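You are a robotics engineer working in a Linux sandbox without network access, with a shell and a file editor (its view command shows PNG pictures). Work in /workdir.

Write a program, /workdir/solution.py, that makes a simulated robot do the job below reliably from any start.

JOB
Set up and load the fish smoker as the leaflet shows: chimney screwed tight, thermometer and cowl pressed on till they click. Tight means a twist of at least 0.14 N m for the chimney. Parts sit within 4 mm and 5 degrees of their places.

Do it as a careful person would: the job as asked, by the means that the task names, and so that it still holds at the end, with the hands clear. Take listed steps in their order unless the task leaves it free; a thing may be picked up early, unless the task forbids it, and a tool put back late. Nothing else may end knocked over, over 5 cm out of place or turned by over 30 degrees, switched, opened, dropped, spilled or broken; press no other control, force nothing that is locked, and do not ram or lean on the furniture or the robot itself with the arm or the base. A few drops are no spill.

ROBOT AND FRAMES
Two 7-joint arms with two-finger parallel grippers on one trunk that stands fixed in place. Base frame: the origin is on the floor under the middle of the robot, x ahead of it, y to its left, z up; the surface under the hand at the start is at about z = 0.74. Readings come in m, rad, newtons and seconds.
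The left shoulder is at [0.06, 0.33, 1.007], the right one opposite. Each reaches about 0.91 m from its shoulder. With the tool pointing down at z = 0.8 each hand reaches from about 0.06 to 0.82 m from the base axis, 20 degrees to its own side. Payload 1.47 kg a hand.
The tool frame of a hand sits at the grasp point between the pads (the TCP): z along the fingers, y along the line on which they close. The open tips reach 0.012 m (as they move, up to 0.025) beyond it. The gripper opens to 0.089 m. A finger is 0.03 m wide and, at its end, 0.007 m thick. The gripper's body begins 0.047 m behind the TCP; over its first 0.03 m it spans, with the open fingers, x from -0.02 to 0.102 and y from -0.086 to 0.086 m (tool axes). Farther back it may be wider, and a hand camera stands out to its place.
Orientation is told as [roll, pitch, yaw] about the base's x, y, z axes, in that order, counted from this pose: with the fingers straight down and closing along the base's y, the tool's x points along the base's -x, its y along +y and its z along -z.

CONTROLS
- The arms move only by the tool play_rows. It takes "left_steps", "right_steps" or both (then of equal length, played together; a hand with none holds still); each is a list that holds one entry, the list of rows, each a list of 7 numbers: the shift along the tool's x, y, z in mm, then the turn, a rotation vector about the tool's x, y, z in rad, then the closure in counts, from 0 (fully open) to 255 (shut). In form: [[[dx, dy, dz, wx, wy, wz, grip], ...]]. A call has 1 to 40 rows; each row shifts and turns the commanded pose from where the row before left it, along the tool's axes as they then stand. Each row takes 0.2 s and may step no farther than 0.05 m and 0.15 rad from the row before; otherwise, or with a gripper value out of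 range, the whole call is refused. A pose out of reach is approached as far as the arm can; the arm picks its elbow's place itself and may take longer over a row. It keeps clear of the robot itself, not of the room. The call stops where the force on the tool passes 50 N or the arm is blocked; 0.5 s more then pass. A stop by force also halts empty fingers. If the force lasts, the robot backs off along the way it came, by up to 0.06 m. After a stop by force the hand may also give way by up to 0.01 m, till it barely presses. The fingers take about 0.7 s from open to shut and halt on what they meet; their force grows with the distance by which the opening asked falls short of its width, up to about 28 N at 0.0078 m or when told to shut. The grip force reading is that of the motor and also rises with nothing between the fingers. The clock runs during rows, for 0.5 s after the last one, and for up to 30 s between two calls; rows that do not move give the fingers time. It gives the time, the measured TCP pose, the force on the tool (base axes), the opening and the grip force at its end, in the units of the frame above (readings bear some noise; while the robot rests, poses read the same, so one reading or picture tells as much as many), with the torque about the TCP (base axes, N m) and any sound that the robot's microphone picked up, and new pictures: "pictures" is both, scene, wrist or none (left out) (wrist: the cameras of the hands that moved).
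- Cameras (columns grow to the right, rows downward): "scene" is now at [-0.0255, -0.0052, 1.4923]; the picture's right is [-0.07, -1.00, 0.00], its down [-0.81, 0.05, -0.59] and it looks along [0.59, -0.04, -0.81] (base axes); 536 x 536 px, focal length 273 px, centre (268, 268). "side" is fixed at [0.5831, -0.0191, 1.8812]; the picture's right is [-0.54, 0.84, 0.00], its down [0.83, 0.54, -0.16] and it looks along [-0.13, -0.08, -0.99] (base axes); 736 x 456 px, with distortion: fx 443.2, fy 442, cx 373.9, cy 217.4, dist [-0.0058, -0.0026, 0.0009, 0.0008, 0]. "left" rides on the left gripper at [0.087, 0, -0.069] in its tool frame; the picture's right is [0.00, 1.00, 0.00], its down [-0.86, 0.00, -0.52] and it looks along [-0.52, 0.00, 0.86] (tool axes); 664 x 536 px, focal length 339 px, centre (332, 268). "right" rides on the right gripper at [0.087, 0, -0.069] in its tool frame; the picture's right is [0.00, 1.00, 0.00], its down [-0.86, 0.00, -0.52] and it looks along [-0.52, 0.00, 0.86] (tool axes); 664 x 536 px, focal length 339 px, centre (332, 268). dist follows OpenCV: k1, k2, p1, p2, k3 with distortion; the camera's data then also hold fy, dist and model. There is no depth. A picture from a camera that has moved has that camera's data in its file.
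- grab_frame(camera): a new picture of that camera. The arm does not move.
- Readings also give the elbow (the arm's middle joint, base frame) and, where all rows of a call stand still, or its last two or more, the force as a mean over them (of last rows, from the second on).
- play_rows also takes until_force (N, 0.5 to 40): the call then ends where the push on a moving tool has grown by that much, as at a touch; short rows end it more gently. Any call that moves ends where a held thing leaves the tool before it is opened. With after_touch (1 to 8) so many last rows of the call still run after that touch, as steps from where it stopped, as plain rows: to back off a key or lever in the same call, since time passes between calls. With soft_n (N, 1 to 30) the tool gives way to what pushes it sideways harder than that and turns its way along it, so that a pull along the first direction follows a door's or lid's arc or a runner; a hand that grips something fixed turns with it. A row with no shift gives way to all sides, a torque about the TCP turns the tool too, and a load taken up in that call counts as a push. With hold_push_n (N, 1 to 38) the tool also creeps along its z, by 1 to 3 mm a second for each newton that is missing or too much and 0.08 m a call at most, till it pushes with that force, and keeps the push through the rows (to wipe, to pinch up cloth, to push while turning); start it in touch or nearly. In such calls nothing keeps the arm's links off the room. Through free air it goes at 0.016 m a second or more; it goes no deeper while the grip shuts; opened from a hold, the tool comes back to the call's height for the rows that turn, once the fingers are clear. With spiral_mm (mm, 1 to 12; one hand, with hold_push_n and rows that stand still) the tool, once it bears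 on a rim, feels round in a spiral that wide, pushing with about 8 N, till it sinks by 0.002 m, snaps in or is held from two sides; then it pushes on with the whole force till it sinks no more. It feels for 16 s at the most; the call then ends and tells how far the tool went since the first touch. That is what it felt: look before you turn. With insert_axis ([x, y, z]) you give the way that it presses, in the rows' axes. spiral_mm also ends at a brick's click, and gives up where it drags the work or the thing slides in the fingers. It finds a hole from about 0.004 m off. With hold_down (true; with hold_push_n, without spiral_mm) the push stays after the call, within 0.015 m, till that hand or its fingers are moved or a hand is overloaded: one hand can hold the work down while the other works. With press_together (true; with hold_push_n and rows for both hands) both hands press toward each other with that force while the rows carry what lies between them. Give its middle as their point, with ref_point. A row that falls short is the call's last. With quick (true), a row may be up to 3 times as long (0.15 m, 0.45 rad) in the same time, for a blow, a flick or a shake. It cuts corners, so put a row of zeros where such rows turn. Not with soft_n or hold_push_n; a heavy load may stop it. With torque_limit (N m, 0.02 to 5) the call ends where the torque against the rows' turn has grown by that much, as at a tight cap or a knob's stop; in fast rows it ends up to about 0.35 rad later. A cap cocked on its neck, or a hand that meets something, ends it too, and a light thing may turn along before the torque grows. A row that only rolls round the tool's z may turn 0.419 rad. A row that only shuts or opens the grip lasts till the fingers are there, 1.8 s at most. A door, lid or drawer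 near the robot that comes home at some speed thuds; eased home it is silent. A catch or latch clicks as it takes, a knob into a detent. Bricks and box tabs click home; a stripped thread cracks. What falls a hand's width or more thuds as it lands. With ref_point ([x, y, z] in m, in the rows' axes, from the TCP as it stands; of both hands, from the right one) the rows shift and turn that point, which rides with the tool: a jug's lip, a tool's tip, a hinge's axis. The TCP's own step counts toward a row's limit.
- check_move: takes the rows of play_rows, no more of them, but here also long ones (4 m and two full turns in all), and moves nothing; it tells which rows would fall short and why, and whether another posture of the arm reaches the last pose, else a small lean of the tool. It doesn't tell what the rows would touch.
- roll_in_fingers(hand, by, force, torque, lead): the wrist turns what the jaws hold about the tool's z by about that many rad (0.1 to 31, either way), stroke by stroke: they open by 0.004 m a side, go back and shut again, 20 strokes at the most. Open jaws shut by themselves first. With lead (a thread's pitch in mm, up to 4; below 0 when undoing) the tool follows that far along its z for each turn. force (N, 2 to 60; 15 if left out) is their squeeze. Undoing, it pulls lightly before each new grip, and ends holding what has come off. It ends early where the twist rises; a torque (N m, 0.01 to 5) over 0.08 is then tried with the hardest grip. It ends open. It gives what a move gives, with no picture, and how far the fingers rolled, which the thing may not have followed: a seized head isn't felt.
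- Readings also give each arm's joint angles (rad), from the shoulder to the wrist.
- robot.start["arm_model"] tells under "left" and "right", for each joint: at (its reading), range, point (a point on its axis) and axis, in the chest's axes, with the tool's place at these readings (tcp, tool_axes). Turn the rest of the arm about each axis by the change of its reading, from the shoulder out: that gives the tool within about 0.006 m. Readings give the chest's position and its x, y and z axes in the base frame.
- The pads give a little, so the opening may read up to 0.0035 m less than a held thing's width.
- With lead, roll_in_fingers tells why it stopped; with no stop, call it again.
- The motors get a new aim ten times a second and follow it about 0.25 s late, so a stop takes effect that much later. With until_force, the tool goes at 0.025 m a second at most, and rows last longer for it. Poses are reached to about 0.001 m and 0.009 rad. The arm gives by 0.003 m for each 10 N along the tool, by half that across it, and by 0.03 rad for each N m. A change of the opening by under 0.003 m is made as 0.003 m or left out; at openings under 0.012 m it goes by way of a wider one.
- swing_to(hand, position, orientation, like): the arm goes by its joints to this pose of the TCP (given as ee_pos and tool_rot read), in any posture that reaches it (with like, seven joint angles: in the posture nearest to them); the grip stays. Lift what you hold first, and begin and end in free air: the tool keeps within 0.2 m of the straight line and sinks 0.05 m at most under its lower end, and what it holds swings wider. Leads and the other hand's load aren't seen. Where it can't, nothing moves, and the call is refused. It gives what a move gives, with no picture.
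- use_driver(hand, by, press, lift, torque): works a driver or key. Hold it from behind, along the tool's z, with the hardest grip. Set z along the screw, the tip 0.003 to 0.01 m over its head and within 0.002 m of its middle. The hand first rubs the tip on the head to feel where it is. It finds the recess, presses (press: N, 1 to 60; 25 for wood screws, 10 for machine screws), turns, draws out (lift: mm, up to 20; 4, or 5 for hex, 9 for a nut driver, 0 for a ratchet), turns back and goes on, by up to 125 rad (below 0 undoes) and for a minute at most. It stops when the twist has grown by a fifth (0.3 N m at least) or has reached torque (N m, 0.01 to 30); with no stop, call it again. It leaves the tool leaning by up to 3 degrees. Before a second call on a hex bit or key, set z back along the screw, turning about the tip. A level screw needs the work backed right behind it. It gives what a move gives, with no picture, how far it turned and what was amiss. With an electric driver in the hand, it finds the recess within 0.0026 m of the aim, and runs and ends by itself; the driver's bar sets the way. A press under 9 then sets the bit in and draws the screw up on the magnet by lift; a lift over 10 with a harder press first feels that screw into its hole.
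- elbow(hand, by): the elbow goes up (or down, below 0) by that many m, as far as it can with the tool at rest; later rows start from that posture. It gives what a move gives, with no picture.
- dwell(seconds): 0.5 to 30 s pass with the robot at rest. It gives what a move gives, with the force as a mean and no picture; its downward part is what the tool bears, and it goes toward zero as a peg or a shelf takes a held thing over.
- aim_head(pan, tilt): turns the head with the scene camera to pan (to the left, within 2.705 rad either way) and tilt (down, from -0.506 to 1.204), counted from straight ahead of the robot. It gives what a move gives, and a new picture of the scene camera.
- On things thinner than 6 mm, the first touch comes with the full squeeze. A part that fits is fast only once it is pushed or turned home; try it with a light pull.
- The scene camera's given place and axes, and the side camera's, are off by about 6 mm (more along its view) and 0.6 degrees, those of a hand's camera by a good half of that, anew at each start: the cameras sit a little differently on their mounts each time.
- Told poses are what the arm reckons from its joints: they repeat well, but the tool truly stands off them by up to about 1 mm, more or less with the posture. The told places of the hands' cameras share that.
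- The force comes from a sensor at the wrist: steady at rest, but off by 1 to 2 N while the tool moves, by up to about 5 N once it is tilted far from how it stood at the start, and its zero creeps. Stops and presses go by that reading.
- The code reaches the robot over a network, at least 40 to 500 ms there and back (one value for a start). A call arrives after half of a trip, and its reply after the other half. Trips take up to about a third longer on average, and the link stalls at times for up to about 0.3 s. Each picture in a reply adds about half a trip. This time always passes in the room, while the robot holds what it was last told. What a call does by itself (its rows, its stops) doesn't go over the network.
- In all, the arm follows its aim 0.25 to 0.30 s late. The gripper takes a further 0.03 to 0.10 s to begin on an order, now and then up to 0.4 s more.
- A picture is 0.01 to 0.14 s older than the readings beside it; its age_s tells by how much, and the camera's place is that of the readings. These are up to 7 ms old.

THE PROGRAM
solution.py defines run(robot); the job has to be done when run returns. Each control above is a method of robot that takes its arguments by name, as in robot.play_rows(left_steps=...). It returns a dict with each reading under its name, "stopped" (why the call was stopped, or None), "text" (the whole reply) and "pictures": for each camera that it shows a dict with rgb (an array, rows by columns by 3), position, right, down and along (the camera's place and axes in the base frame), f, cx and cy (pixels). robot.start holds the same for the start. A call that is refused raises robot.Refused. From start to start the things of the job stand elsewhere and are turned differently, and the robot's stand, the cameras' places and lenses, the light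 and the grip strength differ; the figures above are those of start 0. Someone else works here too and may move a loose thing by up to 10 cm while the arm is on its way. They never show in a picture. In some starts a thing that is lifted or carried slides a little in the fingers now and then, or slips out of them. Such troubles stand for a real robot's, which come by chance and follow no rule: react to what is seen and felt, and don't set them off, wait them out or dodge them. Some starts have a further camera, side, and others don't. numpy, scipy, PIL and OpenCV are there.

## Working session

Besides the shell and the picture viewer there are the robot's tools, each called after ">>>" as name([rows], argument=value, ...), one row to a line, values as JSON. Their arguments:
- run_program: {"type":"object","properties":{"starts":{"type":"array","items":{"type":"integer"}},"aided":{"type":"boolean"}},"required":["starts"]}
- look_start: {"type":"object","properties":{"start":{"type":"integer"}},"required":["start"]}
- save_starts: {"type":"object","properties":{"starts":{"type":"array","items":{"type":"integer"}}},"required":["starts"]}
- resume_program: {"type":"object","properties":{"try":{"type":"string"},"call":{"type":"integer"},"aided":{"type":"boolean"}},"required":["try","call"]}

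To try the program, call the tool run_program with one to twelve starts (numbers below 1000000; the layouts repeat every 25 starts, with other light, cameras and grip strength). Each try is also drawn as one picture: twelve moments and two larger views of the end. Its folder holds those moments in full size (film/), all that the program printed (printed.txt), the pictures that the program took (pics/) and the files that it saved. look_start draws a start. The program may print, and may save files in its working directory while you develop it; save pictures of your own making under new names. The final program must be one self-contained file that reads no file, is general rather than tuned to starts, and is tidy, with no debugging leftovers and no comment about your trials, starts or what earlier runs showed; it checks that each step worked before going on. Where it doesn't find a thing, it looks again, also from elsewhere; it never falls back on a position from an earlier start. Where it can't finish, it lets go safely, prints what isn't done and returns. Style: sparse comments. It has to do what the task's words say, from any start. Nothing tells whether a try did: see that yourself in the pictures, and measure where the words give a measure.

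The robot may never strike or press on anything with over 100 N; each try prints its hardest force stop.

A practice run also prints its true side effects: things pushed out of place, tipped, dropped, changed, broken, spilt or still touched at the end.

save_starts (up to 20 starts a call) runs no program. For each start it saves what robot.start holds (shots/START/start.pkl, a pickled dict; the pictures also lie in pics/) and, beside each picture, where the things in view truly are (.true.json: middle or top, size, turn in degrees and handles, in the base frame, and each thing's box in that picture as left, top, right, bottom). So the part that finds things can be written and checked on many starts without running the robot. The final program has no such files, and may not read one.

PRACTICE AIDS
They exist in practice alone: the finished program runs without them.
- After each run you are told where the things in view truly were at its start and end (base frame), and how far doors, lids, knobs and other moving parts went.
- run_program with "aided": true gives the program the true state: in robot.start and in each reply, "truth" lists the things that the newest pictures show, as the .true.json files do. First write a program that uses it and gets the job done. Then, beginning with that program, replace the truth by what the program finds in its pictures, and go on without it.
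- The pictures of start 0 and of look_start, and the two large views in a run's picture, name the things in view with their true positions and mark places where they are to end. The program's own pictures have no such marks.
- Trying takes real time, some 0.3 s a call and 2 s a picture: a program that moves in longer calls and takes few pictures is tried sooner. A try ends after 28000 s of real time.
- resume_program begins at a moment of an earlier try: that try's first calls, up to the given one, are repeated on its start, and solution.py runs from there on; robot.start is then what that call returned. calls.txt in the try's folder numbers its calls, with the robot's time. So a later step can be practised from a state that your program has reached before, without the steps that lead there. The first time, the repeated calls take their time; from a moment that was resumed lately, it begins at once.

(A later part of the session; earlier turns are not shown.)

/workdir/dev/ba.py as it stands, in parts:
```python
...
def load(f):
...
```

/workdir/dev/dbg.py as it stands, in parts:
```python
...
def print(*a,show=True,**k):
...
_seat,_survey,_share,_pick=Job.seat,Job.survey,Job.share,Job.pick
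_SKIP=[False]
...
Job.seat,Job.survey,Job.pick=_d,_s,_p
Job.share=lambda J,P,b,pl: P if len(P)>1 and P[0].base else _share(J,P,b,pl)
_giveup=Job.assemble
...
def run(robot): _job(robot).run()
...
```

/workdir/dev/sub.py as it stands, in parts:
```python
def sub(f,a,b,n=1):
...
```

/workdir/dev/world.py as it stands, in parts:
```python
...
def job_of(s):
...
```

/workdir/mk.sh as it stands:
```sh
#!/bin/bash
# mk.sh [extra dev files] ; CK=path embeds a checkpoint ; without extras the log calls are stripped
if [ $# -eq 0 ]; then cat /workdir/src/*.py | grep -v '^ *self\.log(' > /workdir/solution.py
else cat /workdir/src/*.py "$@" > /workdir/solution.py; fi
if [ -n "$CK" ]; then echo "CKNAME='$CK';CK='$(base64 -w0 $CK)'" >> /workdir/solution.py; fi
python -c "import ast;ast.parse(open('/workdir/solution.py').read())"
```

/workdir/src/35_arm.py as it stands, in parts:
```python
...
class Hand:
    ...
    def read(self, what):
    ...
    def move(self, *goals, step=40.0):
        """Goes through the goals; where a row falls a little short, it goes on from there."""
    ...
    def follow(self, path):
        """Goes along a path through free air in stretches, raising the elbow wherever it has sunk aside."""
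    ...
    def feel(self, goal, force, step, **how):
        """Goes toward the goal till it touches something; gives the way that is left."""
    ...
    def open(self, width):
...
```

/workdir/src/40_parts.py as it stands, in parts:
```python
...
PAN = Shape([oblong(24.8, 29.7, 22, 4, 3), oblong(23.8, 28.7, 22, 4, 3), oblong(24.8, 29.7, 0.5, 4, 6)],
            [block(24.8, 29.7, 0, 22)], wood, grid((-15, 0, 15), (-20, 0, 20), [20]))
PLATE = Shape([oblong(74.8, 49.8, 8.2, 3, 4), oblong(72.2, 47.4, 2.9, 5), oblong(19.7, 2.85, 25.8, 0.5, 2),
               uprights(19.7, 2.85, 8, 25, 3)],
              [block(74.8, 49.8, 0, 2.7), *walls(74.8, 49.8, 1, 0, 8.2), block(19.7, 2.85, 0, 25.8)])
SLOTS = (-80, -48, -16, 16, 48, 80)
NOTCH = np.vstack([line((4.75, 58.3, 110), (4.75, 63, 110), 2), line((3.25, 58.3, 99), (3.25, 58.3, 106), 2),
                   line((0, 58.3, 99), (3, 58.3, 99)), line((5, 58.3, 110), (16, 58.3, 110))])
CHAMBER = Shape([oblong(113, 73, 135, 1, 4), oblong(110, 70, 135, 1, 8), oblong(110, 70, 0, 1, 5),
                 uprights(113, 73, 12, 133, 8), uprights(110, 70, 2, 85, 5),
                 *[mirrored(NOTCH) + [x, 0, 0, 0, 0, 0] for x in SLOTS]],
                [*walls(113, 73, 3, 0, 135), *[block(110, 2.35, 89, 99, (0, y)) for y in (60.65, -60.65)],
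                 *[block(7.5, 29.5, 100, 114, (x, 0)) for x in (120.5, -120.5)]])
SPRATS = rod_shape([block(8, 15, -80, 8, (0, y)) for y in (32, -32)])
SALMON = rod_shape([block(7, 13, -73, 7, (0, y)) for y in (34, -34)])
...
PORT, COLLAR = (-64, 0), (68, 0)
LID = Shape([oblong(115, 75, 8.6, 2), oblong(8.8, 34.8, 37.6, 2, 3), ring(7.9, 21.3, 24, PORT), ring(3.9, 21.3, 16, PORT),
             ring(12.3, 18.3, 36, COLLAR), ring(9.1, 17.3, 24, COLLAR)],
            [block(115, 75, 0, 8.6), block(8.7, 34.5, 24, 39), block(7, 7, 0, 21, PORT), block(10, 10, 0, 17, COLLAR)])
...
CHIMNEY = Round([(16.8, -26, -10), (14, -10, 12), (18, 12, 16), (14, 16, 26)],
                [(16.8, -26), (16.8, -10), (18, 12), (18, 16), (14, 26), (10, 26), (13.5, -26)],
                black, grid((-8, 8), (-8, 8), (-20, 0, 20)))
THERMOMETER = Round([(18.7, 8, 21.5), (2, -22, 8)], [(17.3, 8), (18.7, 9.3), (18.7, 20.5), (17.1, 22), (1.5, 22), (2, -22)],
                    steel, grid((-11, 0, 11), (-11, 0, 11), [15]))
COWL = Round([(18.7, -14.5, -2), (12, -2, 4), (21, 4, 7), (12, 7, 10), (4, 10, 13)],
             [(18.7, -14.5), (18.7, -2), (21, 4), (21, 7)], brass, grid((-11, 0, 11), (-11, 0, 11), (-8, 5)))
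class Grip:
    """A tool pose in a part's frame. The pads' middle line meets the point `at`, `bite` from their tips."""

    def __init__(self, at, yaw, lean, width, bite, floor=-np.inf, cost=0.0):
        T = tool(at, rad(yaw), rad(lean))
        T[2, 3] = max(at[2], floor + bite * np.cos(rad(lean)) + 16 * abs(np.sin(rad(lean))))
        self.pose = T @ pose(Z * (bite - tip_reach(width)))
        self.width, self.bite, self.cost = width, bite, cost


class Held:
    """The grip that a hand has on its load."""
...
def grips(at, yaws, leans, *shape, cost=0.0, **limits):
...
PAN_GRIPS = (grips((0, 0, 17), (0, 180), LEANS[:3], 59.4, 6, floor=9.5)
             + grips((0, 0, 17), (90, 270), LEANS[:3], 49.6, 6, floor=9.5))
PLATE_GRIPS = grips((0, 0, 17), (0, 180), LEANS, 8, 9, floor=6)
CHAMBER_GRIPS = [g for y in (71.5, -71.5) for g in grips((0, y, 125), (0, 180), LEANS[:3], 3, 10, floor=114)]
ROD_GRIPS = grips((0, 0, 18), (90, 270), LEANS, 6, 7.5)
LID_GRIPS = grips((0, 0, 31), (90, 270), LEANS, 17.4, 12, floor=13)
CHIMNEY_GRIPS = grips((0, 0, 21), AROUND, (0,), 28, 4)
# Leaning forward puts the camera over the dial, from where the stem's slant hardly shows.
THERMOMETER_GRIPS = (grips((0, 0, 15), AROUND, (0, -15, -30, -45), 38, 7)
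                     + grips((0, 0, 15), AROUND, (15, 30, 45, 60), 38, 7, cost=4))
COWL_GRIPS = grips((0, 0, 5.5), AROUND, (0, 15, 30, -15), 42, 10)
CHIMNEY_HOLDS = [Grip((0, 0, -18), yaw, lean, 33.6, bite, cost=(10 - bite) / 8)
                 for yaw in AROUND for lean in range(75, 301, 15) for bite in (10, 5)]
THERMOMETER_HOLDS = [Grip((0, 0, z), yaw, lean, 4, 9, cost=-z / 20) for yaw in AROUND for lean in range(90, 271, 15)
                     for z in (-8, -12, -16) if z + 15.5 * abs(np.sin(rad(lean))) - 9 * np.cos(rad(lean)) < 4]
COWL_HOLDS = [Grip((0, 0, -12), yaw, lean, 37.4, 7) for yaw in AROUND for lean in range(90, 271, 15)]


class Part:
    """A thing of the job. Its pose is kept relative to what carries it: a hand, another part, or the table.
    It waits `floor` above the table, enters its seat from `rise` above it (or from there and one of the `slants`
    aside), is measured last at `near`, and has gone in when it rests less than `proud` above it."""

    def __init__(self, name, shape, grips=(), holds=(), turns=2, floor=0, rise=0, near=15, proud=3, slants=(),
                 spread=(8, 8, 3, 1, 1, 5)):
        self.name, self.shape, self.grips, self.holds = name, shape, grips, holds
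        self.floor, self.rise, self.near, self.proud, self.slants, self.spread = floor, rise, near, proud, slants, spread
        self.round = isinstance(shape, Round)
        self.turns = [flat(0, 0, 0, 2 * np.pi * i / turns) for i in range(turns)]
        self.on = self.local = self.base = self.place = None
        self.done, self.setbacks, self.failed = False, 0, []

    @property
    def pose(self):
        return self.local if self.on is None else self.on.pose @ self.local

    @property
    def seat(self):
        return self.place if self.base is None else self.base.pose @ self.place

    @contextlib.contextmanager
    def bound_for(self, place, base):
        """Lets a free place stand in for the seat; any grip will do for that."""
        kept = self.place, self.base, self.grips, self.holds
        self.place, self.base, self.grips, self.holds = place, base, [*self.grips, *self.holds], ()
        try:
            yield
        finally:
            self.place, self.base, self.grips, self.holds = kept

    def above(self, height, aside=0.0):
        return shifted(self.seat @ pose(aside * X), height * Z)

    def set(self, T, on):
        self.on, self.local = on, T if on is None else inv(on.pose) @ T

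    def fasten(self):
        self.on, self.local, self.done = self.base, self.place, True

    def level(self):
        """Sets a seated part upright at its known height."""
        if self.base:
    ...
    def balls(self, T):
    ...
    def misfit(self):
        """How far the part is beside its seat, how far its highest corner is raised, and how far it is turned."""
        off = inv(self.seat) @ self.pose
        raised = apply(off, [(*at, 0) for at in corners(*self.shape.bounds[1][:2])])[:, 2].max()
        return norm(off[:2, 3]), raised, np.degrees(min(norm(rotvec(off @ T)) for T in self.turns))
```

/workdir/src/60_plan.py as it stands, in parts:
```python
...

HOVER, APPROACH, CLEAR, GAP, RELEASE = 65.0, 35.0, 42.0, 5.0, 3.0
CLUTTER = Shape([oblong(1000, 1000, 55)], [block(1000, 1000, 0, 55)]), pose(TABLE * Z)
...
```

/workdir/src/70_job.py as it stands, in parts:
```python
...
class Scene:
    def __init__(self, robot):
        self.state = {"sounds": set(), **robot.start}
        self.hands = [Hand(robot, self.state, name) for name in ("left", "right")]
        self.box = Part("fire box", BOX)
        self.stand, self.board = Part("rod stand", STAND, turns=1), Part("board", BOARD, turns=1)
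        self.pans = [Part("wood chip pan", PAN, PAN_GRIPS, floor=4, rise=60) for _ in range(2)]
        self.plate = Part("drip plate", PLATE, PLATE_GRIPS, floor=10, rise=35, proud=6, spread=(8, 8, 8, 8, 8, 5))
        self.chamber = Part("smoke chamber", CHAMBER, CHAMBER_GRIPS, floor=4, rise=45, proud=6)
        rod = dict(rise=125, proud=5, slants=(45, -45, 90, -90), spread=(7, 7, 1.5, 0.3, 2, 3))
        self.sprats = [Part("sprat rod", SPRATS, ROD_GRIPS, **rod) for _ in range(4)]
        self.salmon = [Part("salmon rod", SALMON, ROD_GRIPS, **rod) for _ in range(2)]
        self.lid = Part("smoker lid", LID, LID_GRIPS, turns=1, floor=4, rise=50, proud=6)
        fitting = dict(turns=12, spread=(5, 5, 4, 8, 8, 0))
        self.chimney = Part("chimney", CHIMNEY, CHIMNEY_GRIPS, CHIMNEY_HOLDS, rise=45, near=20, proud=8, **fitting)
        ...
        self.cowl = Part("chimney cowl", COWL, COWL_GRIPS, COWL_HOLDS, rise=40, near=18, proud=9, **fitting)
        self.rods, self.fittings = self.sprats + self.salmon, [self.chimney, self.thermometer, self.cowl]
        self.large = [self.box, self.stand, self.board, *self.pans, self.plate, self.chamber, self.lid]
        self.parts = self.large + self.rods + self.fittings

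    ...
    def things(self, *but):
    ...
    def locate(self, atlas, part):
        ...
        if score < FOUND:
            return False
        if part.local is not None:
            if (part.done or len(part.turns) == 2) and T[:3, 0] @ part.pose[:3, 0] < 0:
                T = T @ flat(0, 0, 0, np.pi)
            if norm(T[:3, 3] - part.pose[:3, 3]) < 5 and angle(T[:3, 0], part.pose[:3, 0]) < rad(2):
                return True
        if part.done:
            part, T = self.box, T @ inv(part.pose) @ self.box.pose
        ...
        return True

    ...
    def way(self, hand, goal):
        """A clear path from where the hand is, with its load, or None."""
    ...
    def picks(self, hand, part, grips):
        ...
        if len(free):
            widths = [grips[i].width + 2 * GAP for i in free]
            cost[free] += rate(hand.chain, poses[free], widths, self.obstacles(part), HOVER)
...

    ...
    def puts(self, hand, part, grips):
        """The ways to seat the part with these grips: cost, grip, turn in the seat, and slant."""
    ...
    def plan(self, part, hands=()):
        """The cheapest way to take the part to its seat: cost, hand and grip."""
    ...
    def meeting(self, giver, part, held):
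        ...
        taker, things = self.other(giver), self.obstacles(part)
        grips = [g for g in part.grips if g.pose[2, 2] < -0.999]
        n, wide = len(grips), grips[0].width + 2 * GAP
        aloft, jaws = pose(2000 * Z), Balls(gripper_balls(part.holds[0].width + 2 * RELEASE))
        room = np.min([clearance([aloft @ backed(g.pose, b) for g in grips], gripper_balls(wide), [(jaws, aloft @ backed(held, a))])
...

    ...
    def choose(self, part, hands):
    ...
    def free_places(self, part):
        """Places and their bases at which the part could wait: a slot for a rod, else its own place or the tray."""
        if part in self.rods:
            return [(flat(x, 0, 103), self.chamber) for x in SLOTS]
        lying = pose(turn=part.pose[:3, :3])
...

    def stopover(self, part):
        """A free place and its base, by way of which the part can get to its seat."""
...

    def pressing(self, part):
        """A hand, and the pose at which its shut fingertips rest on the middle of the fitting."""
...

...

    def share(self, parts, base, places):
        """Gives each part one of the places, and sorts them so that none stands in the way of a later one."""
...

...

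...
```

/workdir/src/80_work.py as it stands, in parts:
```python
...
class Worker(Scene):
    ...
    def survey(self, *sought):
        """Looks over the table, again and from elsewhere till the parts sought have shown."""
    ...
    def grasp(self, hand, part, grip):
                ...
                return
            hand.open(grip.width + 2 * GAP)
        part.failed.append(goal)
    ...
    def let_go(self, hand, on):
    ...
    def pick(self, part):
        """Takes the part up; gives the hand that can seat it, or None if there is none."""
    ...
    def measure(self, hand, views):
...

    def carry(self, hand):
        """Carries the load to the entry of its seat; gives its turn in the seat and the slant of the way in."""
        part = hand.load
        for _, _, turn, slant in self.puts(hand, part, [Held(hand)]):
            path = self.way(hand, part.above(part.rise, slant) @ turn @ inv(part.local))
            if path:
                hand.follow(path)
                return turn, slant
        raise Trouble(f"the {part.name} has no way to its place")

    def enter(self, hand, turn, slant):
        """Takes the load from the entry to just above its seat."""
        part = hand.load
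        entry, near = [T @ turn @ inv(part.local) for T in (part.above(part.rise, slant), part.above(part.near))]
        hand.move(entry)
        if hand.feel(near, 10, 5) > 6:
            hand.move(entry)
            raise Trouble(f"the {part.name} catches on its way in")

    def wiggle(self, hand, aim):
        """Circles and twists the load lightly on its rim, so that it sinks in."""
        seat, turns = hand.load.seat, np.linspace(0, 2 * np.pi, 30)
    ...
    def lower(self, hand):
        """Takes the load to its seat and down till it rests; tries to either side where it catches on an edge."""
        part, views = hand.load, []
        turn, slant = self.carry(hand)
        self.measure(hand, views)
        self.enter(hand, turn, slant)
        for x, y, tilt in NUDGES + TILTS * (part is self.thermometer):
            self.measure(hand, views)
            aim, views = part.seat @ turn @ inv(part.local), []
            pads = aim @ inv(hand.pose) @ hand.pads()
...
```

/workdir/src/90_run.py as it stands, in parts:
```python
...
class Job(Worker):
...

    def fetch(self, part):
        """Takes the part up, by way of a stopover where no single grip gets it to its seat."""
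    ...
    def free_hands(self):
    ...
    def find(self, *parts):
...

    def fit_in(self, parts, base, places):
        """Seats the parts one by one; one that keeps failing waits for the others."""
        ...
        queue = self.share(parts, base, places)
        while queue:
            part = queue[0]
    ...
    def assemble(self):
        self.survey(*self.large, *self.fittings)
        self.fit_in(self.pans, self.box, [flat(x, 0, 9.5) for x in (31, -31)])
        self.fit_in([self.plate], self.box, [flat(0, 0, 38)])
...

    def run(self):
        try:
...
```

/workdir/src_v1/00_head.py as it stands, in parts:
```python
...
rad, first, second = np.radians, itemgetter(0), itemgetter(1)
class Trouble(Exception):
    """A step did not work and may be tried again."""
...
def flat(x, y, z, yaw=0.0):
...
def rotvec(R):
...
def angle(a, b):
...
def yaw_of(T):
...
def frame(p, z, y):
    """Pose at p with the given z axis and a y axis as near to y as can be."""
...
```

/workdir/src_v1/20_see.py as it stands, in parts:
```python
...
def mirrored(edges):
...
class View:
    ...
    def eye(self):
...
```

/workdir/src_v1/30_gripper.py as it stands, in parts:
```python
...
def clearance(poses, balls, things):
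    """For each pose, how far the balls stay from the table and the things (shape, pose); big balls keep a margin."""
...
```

```bash
cd /workdir && cat > /tmp/ed5.py <<'EOF'
exec(open('/workdir/dev/sub.py').read())
P='src/40_parts.py';J='src/70_job.py';W='src/80_work.py';R='src/90_run.py'
sub(P,'''    """A tool pose in a part's frame. The pads' middle line meets the point `at`, `bite` from their tips."""

    def __init__(self, at, yaw, lean, width, bite, floor=-np.inf, cost=0.0):''','''    """A tool pose in a part's frame. The pads' middle line meets the point `at`, `bite` from their tips;
    they come down with a `gap` to either side."""

    def __init__(self, at, yaw, lean, width, bite, gap=5.0, floor=-np.inf, cost=0.0):''')
sub(P,'''        self.width, self.bite, self.cost = width, bite, cost
''','''        self.width, self.wide, self.bite, self.cost = width, width + 2 * gap, bite, cost + 5 - gap
''')
s=open(P).read()
a=s.index('# Leaning forward');b=s.index('class Part:')
s=s[:a]+'''# Leaning forward puts the camera over the dial, from where the stem's slant hardly shows.
THERMOMETER_GRIPS = [g for leans, cost in (((0, -15, -30, -45), 0), ((15, 30, 45, 60), 4)) for bite, gap in ((7, 5), (4, 3))
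                     for g in grips((0, 0, 15), AROUND, leans, 38, bite, gap, cost=cost)]
COWL_GRIPS = [g for bite, gap in ((10, 5), (6, 3)) for g in grips((0, 0, 5.5), AROUND, (0, 15, 30, -15, -30), 42, bite, gap)]
CHIMNEY_HOLDS = [Grip((0, 0, -18), yaw, lean, 33.6, bite, gap, cost=(10 - bite) / 8)
                 for yaw in AROUND for lean in range(75, 301, 15) for bite, gap in ((10, 5), (5, 5), (5, 3))]
THERMOMETER_HOLDS = [Grip((0, 0, z), yaw, lean, 4, 9, cost=-z / 20) for yaw in AROUND for lean in range(90, 271, 15)
                     for z in (-8, -12, -16) if z + 15.5 * abs(np.sin(rad(lean))) - 9 * np.cos(rad(lean)) < 4]
COWL_HOLDS = [Grip((0, 0, -12), yaw, lean, 37.4, 7) for yaw in AROUND for lean in range(90, 271, 15)]


'''+s[b:]
open(P,'w').write(s)
sub(P,'''    It waits `floor` above the table, enters its seat from `rise` above it (or from there and one of the `slants`
    aside), is measured last at `near`, and has gone in when it rests less than `proud` above it."""

    def __init__(self, name, shape, grips=(), holds=(), turns=2, floor=0, rise=0, near=15, proud=3, slants=(),
                 spread=(8, 8, 3, 1, 1, 5)):
        self.name, self.shape, self.grips, self.holds = name, shape, grips, holds
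''','''    Its seat is the `place` on its `base`. The `grips` can seat it, the `holds` pass it to the other hand.
    It waits `floor` above the table, enters its seat from `rise` above it (or from there and one of the `slants`
    aside), is measured last at `near`, and has gone in when it rests less than `proud` above it."""

    def __init__(self, name, shape, base=None, place=None, grips=(), holds=(), turns=2, floor=0, rise=0, near=15,
                 proud=3, slants=(), spread=(8, 8, 3, 1, 1, 5)):
        self.name, self.shape, self.base, self.place, self.grips, self.holds = name, shape, base, place, grips, holds
''')
sub(P,"        self.on = self.local = self.base = self.place = None\n","        self.on = self.local = None\n")
sub(P,"np.degrees(min(norm(rotvec(off @ T)) for T in self.turns))","np.degrees(norm(rotvec(off)))")
s=open(P).read()
s+='''

@contextlib.contextmanager
def foreseen(parts):
    """Lets the parts stand in their seats for the sake of a plan."""
    stood = [(part, part.on, part.local) for part in parts]
    for part in parts:
        part.on, part.local = part.base, part.place
    try:
        yield
    finally:
        for part, on, local in stood:
            part.on, part.local = on, local
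'''
open(P,'w').write(s)
sub('src/60_plan.py','HOVER, APPROACH, CLEAR, GAP, RELEASE = 65.0, 35.0, 42.0, 5.0, 3.0','HOVER, APPROACH, CLEAR, RELEASE = 65.0, 35.0, 42.0, 3.0')

s=open(J).read()
a=s.index('        self.pans = ');b=s.index('        self.rods, self.fittings')
s=s[:a]+'''        self.pans = [Part("wood chip pan", PAN, self.box, flat(x, 0, 9.5), PAN_GRIPS, floor=4, rise=60) for x in (31, -31)]
        self.plate = Part("drip plate", PLATE, self.box, flat(0, 0, 38), PLATE_GRIPS,
                          floor=10, rise=35, proud=6, spread=(8, 8, 8, 8, 8, 5))
        self.chamber = Part("smoke chamber", CHAMBER, self.box, flat(0, 0, 45), CHAMBER_GRIPS, floor=4, rise=45, proud=6)
        rod = dict(grips=ROD_GRIPS, rise=125, proud=5, slants=(45, -45, 90, -90), spread=(7, 7, 1.5, 0.3, 2, 3))
        self.sprats = [Part("sprat rod", SPRATS, self.chamber, SLOTS[i], **rod) for i in (0, 2, 3, 5)]
        self.salmon = [Part("salmon rod", SALMON, self.chamber, SLOTS[i], **rod) for i in (1, 4)]
        self.lid = Part("smoker lid", LID, self.chamber, flat(0, 0, 130), LID_GRIPS, turns=1, floor=4, rise=50, proud=6)
        fitting = dict(turns=12, spread=(5, 5, 4, 8, 8, 0))
        self.chimney = Part("chimney", CHIMNEY, self.lid, flat(*COLLAR, 35), CHIMNEY_GRIPS, CHIMNEY_HOLDS,
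                            rise=45, near=20, proud=8, **fitting)
        self.thermometer = Part("thermometer", THERMOMETER, self.lid, flat(*PORT, 13), THERMOMETER_GRIPS, THERMOMETER_HOLDS,
                                rise=60, near=38, proud=24, **fitting)
        self.cowl = Part("chimney cowl", COWL, self.chimney, flat(0, 0, 30.5), COWL_GRIPS, COWL_HOLDS,
                         rise=40, near=18, proud=9, **fitting)
'''+s[b:]
a=s.index('    def stopover(self');b=s.index('    def pressing(self')
s=s[:a]+'''    def stopover(self, part, earlier=()):
        """A free place and its base from which the part can get to its seat, once the earlier parts are in theirs."""
        stood, best = (part.pose, part.on), (np.inf, None)
        for spot in self.free_places(part):
            with part.bound_for(*spot):
                T = part.seat
                free = clearance(part.above(5), part.balls(np.eye(4)), self.things(part))[0] > 2.5
                cost = self.plan(part)[0] if free else np.inf
            if cost < best[0]:
                part.set(T, None)
                with foreseen(earlier):
                    best = min(best, (cost + self.choose(part, self.hands)[0], spot), key=first)
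                part.set(*stood)
            if best[0] < (9 if part.round else 4):
                break
        return best[1]

'''+s[b:]
a=s.index('    def share(self')
s=s[:a]+'''    def share(self, parts):
        """Deals out their places among like parts, and sorts them so that none stands in the way of a later one."""
        places, costs = [part.place for part in parts], np.zeros((len(parts), len(parts)))
        for (i, part), (j, place) in itertools.product(enumerate(parts), enumerate(places)):
            part.place = place
            costs[i, j] = min(self.plan(part)[0], 100)
        for i, j in zip(*linear_sum_assignment(costs ** 2)):
            parts[i].place = places[j]

        def cost_as_last(last):
            with foreseen([part for part in parts if part is not last]):
                return self.plan(last)[0]

        return sorted(parts, key=cost_as_last, reverse=True)
'''
open(J,'w').write(s)
sub(P,'SLOTS = (-80, -48, -16, 16, 48, 80)','SLOTS = [flat(x, 0, 103) for x in range(-80, 81, 32)]')
sub(P,'mirrored(NOTCH) + [x, 0, 0, 0, 0, 0] for x in SLOTS','mirrored(NOTCH) + [slot[0, 3], 0, 0, 0, 0, 0] for slot in SLOTS')
sub(J,'[(flat(x, 0, 103), self.chamber) for x in SLOTS]','[(slot, self.chamber) for slot in SLOTS]')
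sub(J,'widths = [grips[i].width + 2 * GAP for i in free]','widths = [grips[i].wide for i in free]')
sub(J,'''        grips = [g for g in part.grips if g.pose[2, 2] < -0.999]
        n, wide = len(grips), grips[0].width + 2 * GAP
''','''        grips = [g for g in part.grips if g.cost == 0]
        n, wide = len(grips), grips[0].wide
''')
sub(J,'''        if part.local is not None:
            if (part.done or len(part.turns) == 2) and T[:3, 0] @ part.pose[:3, 0] < 0:
                T = T @ flat(0, 0, 0, np.pi)
            if norm(T[:3, 3] - part.pose[:3, 3]) < 5 and angle(T[:3, 0], part.pose[:3, 0]) < rad(2):
                return True
''','''        heading = (-0.3, -1, 0) if part.local is None else part.pose[:3, 0]
        if (part.done or len(part.turns) == 2) and T[:3, 0] @ heading < 0:
            T = T @ flat(0, 0, 0, np.pi)
        if part.local is not None and norm(T[:3, 3] - part.pose[:3, 3]) < 5 and angle(T[:3, 0], heading) < rad(2):
            return True
''')
s=open(W).read().replace('grip.width + 2 * GAP','grip.wide')
a=s.index('    def carry(self');b=s.index('    def wiggle(self')
s=s[:a]+'''    def carry(self, hand):
        """Carries the load to the entry of its seat; gives the slant of the way in."""
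        part = hand.load
        for _, _, turn, slant in self.puts(hand, part, [Held(hand)]):
            path = self.way(hand, part.above(part.rise, slant) @ turn @ inv(part.local))
            if path:
                part.local = part.local @ inv(turn)
                hand.follow(path)
                return slant
        raise Trouble(f"the {part.name} has no way to its place")

    def enter(self, hand, slant):
        """Takes the load from the entry to just above its seat."""
        part = hand.load
        entry = part.above(part.rise, slant) @ inv(part.local)
        hand.move(entry)
        if hand.feel(part.above(part.near) @ inv(part.local), 10, 5) > 6:
            hand.move(entry)
            raise Trouble(f"the {part.name} catches on its way in")

'''+s[b:]
open(W,'w').write(s)
sub(W,'''        turn, slant = self.carry(hand)
        self.measure(hand, views)
        self.enter(hand, turn, slant)
''','''        slant = self.carry(hand)
        self.measure(hand, views)
        self.enter(hand, slant)
''')
sub(W,'aim, views = part.seat @ turn @ inv(part.local), []','aim, views = part.seat @ inv(part.local), []')
sub(W,'''                turn, slant = self.carry(hand)
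                self.enter(hand, turn, slant)
                hand.feel(part.above(-20) @ turn @ inv(part.local), 6, 1.5)
''','''                self.enter(hand, self.carry(hand))
                hand.feel(part.above(-20) @ inv(part.local), 6, 1.5)
''')
s=open(R).read()
a=s.index('    def fetch(self');b=s.index('    def seat(self')
s=s[:a]+'''    def shift(self, part, earlier=()):
        """Moves the part to a stopover, if there is one."""
        spot = self.stopover(part, earlier)
        if spot:
            with part.bound_for(*spot):
                hand = self.pick(part)
                if hand:
                    self.lower(hand)
                    self.let_go(hand, part.base)

    def make_room(self):
        """Moves aside the fittings that the smoker would wall in."""
        for i, part in enumerate(self.fittings):
            earlier = [self.chamber, self.lid, *self.fittings[:i]]
            with foreseen(earlier):
                walled_in = part.local is not None and self.choose(part, self.hands)[0] > 11
            if walled_in:
                with contextlib.suppress(Trouble):
                    self.shift(part, earlier)
                self.free_hands()
                self.survey(part)

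    def fetch(self, part):
        """Takes the part up, by way of a stopover where no single grip gets it to its seat."""
        hand = self.pick(part)
        if hand is None:
            self.shift(part)
            hand = self.pick(part)
        if hand is None:
            raise Trouble(f"no grip takes the {part.name} to its place")
        return hand

'''+s[b:]
a=s.index('    def fit_in(self');b=s.index('        while queue')
s=s[:a]+'''    def fit_in(self, *parts):
        """Seats the parts one by one; one that keeps failing waits for the others."""
        unknown = [part for part in (self.box, self.stand, *parts) if part.local is None]
        if unknown:
            self.find(*unknown)
        queue = self.share(parts) if len(parts) > 1 else list(parts)
'''+s[b:]
a=s.index('        self.fit_in(self.pans');b=s.index('    def run(self')
s=s[:a]+'''        self.fit_in(*self.pans)
        self.fit_in(self.plate)
        self.make_room()
        self.fit_in(self.chamber)
        self.fit_in(*self.sprats)
        self.fit_in(*self.salmon)
        self.fit_in(self.lid)
        self.survey(*self.fittings)
        for part in self.fittings:
            self.fit_in(part)

'''+s[b:]
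open(R,'w').write(s)
D='dev/dbg.py'
sub(D,"Job.share=lambda J,P,b,pl: P if len(P)>1 and P[0].base else _share(J,P,b,pl)","Job.share=lambda J,P: list(P) if _SKIP[0] and any(p.done for p in P) else _share(J,P)\n_room=Job.make_room\nJob.make_room=lambda J: J.chamber.done or _room(J)")
EOF
python /tmp/ed5.py; grep -n "GAP" src/*; cd dev; cat >> world.py <<'EOF'
def full(s):
    J=job_of(s);f=f'/tmp/found{s}.pkl'
    if os.path.exists(f):
        F=pickle.load(open(f,'rb'));J.board.set(flat(*F[2][:2,3],740,yaw_of(F[2])),None)
        for p,T in zip(J.fittings,F[-3:]):
            if T is not None and norm(T[:3,3]-p.pose[:3,3])<10 and angle(p.pose[:3,2],Z)>0.2: p.set(pose(p.pose[:3,3],T[:3,:3]),None)
    if J.board.local is None: J.board.set(flat(J.box.pose[0,3]-160,J.box.pose[1,3],740,-np.pi/2),None)
    if J.box.pose[:3,0]@(-0.3,-1,0)<0: J.box.set(J.box.pose@flat(0,0,0,np.pi),None)
    return J
EOF
cat > t2.py <<'EOF'
from world import *
Scene.log=lambda *a:None
for s in map(int,sys.argv[1:]):
    t0=time.time();J=full(s);out=f"{s:2d} "
    def go(*P):
        global out
        for p in (J.share(P) if len(P)>1 else P):
            c,h,g=J.choose(p,J.hands)
            tag=p.name.split()[-1][:2] if 'rod' not in p.name else p.name[:2]
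            out+=f"|{tag} "+(f"{h.name[0]}{c:.0f}"+('H' if g in p.holds else '')+('t' if g.wide-g.width<9 else '') if h else 'NONE'+('(relay)' if J.stopover(p) is not None else ''))
            p.fasten()
            if p in(J.thermometer,J.cowl):
                try: h,T=J.pressing(p);out+=f" p{h.name[0]}{np.degrees(angle(T[:3,2],-Z)):.0f}"
                except Trouble: out+=' NOPRESS'
    def shift(p,e):
        global out
        sp=J.stopover(p,e);out+=f"|SHIFT {p.name} {None if sp is None else sp[0][:3,3].round()}"
        if sp: p.set(*sp)
    J.survey=J.free_hands=lambda *a:None;J.fit_in=go;J.shift=shift;J.make_room=lambda:Job.make_room(J);Job.assemble(J)
    print(out,round(time.time()-t0),flush=True)
EOF
(OMP_NUM_THREADS=1 timeout 570 python t2.py $(seq 0 12) > /tmp/a.txt 2>&1 & OMP_NUM_THREADS=1 timeout 570 python t2.py $(seq 13 24) > /tmp/b.txt 2>&1; wait); cat /tmp/a.txt /tmp/b.txt
```

```text
 0 |pa r1|pa r1|pl l2|ch r0|sp r1|sp l1|sp l1|sp l1|sa l1|sa r1|li r1|ch l7H|th l6H pr0|co l1 pr0 15
 1 |pa r1|pa r1|pl r1|ch r0|sp NONE(relay)|sp r1|sp r1|sp r1|sa r3|sa r1|li r0|ch l4H|th r4 pr15|co r1 pr0 22
 2 |pa l1|pa r1|pl r1|ch r0|sp l2|sp r1|sp r1|sp r1|sa r1|sa r1|li r0|ch l5H|th l7H pr0|co r2 pr0 16
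 3 |pa r1|pa r1|pl r1|ch r0|sp r2|sp l2|sp r2|sp r1|sa r1|sa r1|li r0|ch l4H|th r1 pr0|co r1 pr0 19
 4 |pa l2|pa r1|pl l1|ch r0|sp l1|sp l1|sp l1|sp l1|sa l1|sa l1|li r1|ch l4H|th l1 pl0|co r1 pr0 14
 5 |pa r1|pa r1|pl l1|ch r0|sp l2|sp l1|sp l1|sp l1|sa l1|sa l1|li r1|ch l4H|th r2 pl0|co r2 pr0 13
 6 |pa r1|pa r1|pl r1|ch r0|sp r1|sp r1|sp l1|sp l1|sa l1|sa r1|li r1|ch l6H|th l6H pr0|co l1 pr0 19
 7 |pa r1|pa r1|pl r1|ch r0|sp l3|sp r3|sp l2|sp l1|sa r2|sa r1|li r1|ch r1|th l2 pr15|co r1 pr0 16
 8 |pa r1|pa r1|pl l1|ch r0|sp l3|sp l1|sp l1|sp l1|sa l2|sa l1|li r0|ch l4H|th r1 pr0|co r1 pr0 16
 9 |pa l1|pa r1|pl l1|ch r0|sp l2|sp l1|sp l1|sp l1|sa r2|sa l1|li r0|ch l5H|th l6H pr0|co r1 pr0 16
10 |pa r1|pa r1|pl r1|ch r0|sp l1|sp l1|sp l1|sp l0|sa l1|sa l1|li r1|ch r1|th r1 pr0|co l1 pr0 15
11 |pa r1|pa r1|pl r1|ch r0|sp r1|sp l1|sp l1|sp l1|sa r1|sa r1|li r1|ch r1|th r1 pr0|co l1 pr0 16
12 |pa r1|pa r1|pl r1|ch r0|sp r1|sp l1|sp l1|sp l0|sa r1|sa l1|li r1|ch l8H|th r3 pr0|co l1 pr0 14
13 |pa r1|pa r1|pl l1|SHIFT thermometer None|ch r0|sp l2|sp l1|sp l1|sp l1|sa l1|sa l1|li r1|ch l4H|th l12 pl0|co r1 pr0 15
14 |pa r1|pa r1|pl r1|ch r0|sp r2|sp l2|sp r2|sp l1|sa r2|sa r1|li r0|ch l4H|th l6H pr0|co r1 pr0 16
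15 |pa l1|pa r1|pl l1|ch r0|sp r3|sp l2|sp l2|sp l1|sa l3|sa r1|li r0|ch r0|th r1 pr0|co r1 pr0 15
16 |pa r1|pa r1|pl r1|ch r0|sp r2|sp l2|sp r1|sp r1|sa r2|sa r1|li r0|ch l5H|th r1 pr0|co r2 pr0 19
17 |pa r1|pa r1|pl r1|ch r0|sp r2|sp r2|sp l2|sp l1|sa r1|sa r1|li r0|ch r0|th l6H pr0|co r1 pr0 19
18 |pa r1|pa r1|pl r1|ch r0|sp l3|sp r3|sp l2|sp r2|sa r1|sa r1|li r1|ch l5H|th l8H pr0|co r1 pr0 17
19 |pa r1|pa r1|pl r1|ch r0|sp l4|sp r2|sp l1|sp r1|sa l2|sa r1|li r1|ch l4H|th r2 pr15|co r1 pr0 17
20 |pa r1|pa r1|pl l1|ch r0|sp l2|sp l1|sp l1|sp l1|sa r2|sa l1|li r0|ch l4H|th r1 pr0|co l2 pr0 16
21 |pa l2|pa r1|pl l2|ch r0|sp r1|sp r1|sp r1|sp l1|sa r1|sa r1|li r1|ch l5H|th l4 pr0|co l1 pr0 15
22 |pa r1|pa r1|pl l3|ch r0|sp l2|sp l1|sp l1|sp l1|sa r2|sa l1|li r0|ch l5H|th r6H pl0|co r1 pr0 15
23 |pa r1|pa r1|pl r1|ch r0|sp r1|sp l0|sp l1|sp l0|sa r1|sa l1|li r2|ch l8H|th l6H pr0|co l1 pr0 17
24 |pa r1|pa NONE(relay)|pl l1|ch r0|sp l1|sp l1|sp l1|sp l0|sa l1|sa l1|li r1|ch r0|th l9t pl0|co r1 pr0 13
```

```bash
cd /workdir && ./mk.sh dev/dbg.py
```

```text
(no output)
```

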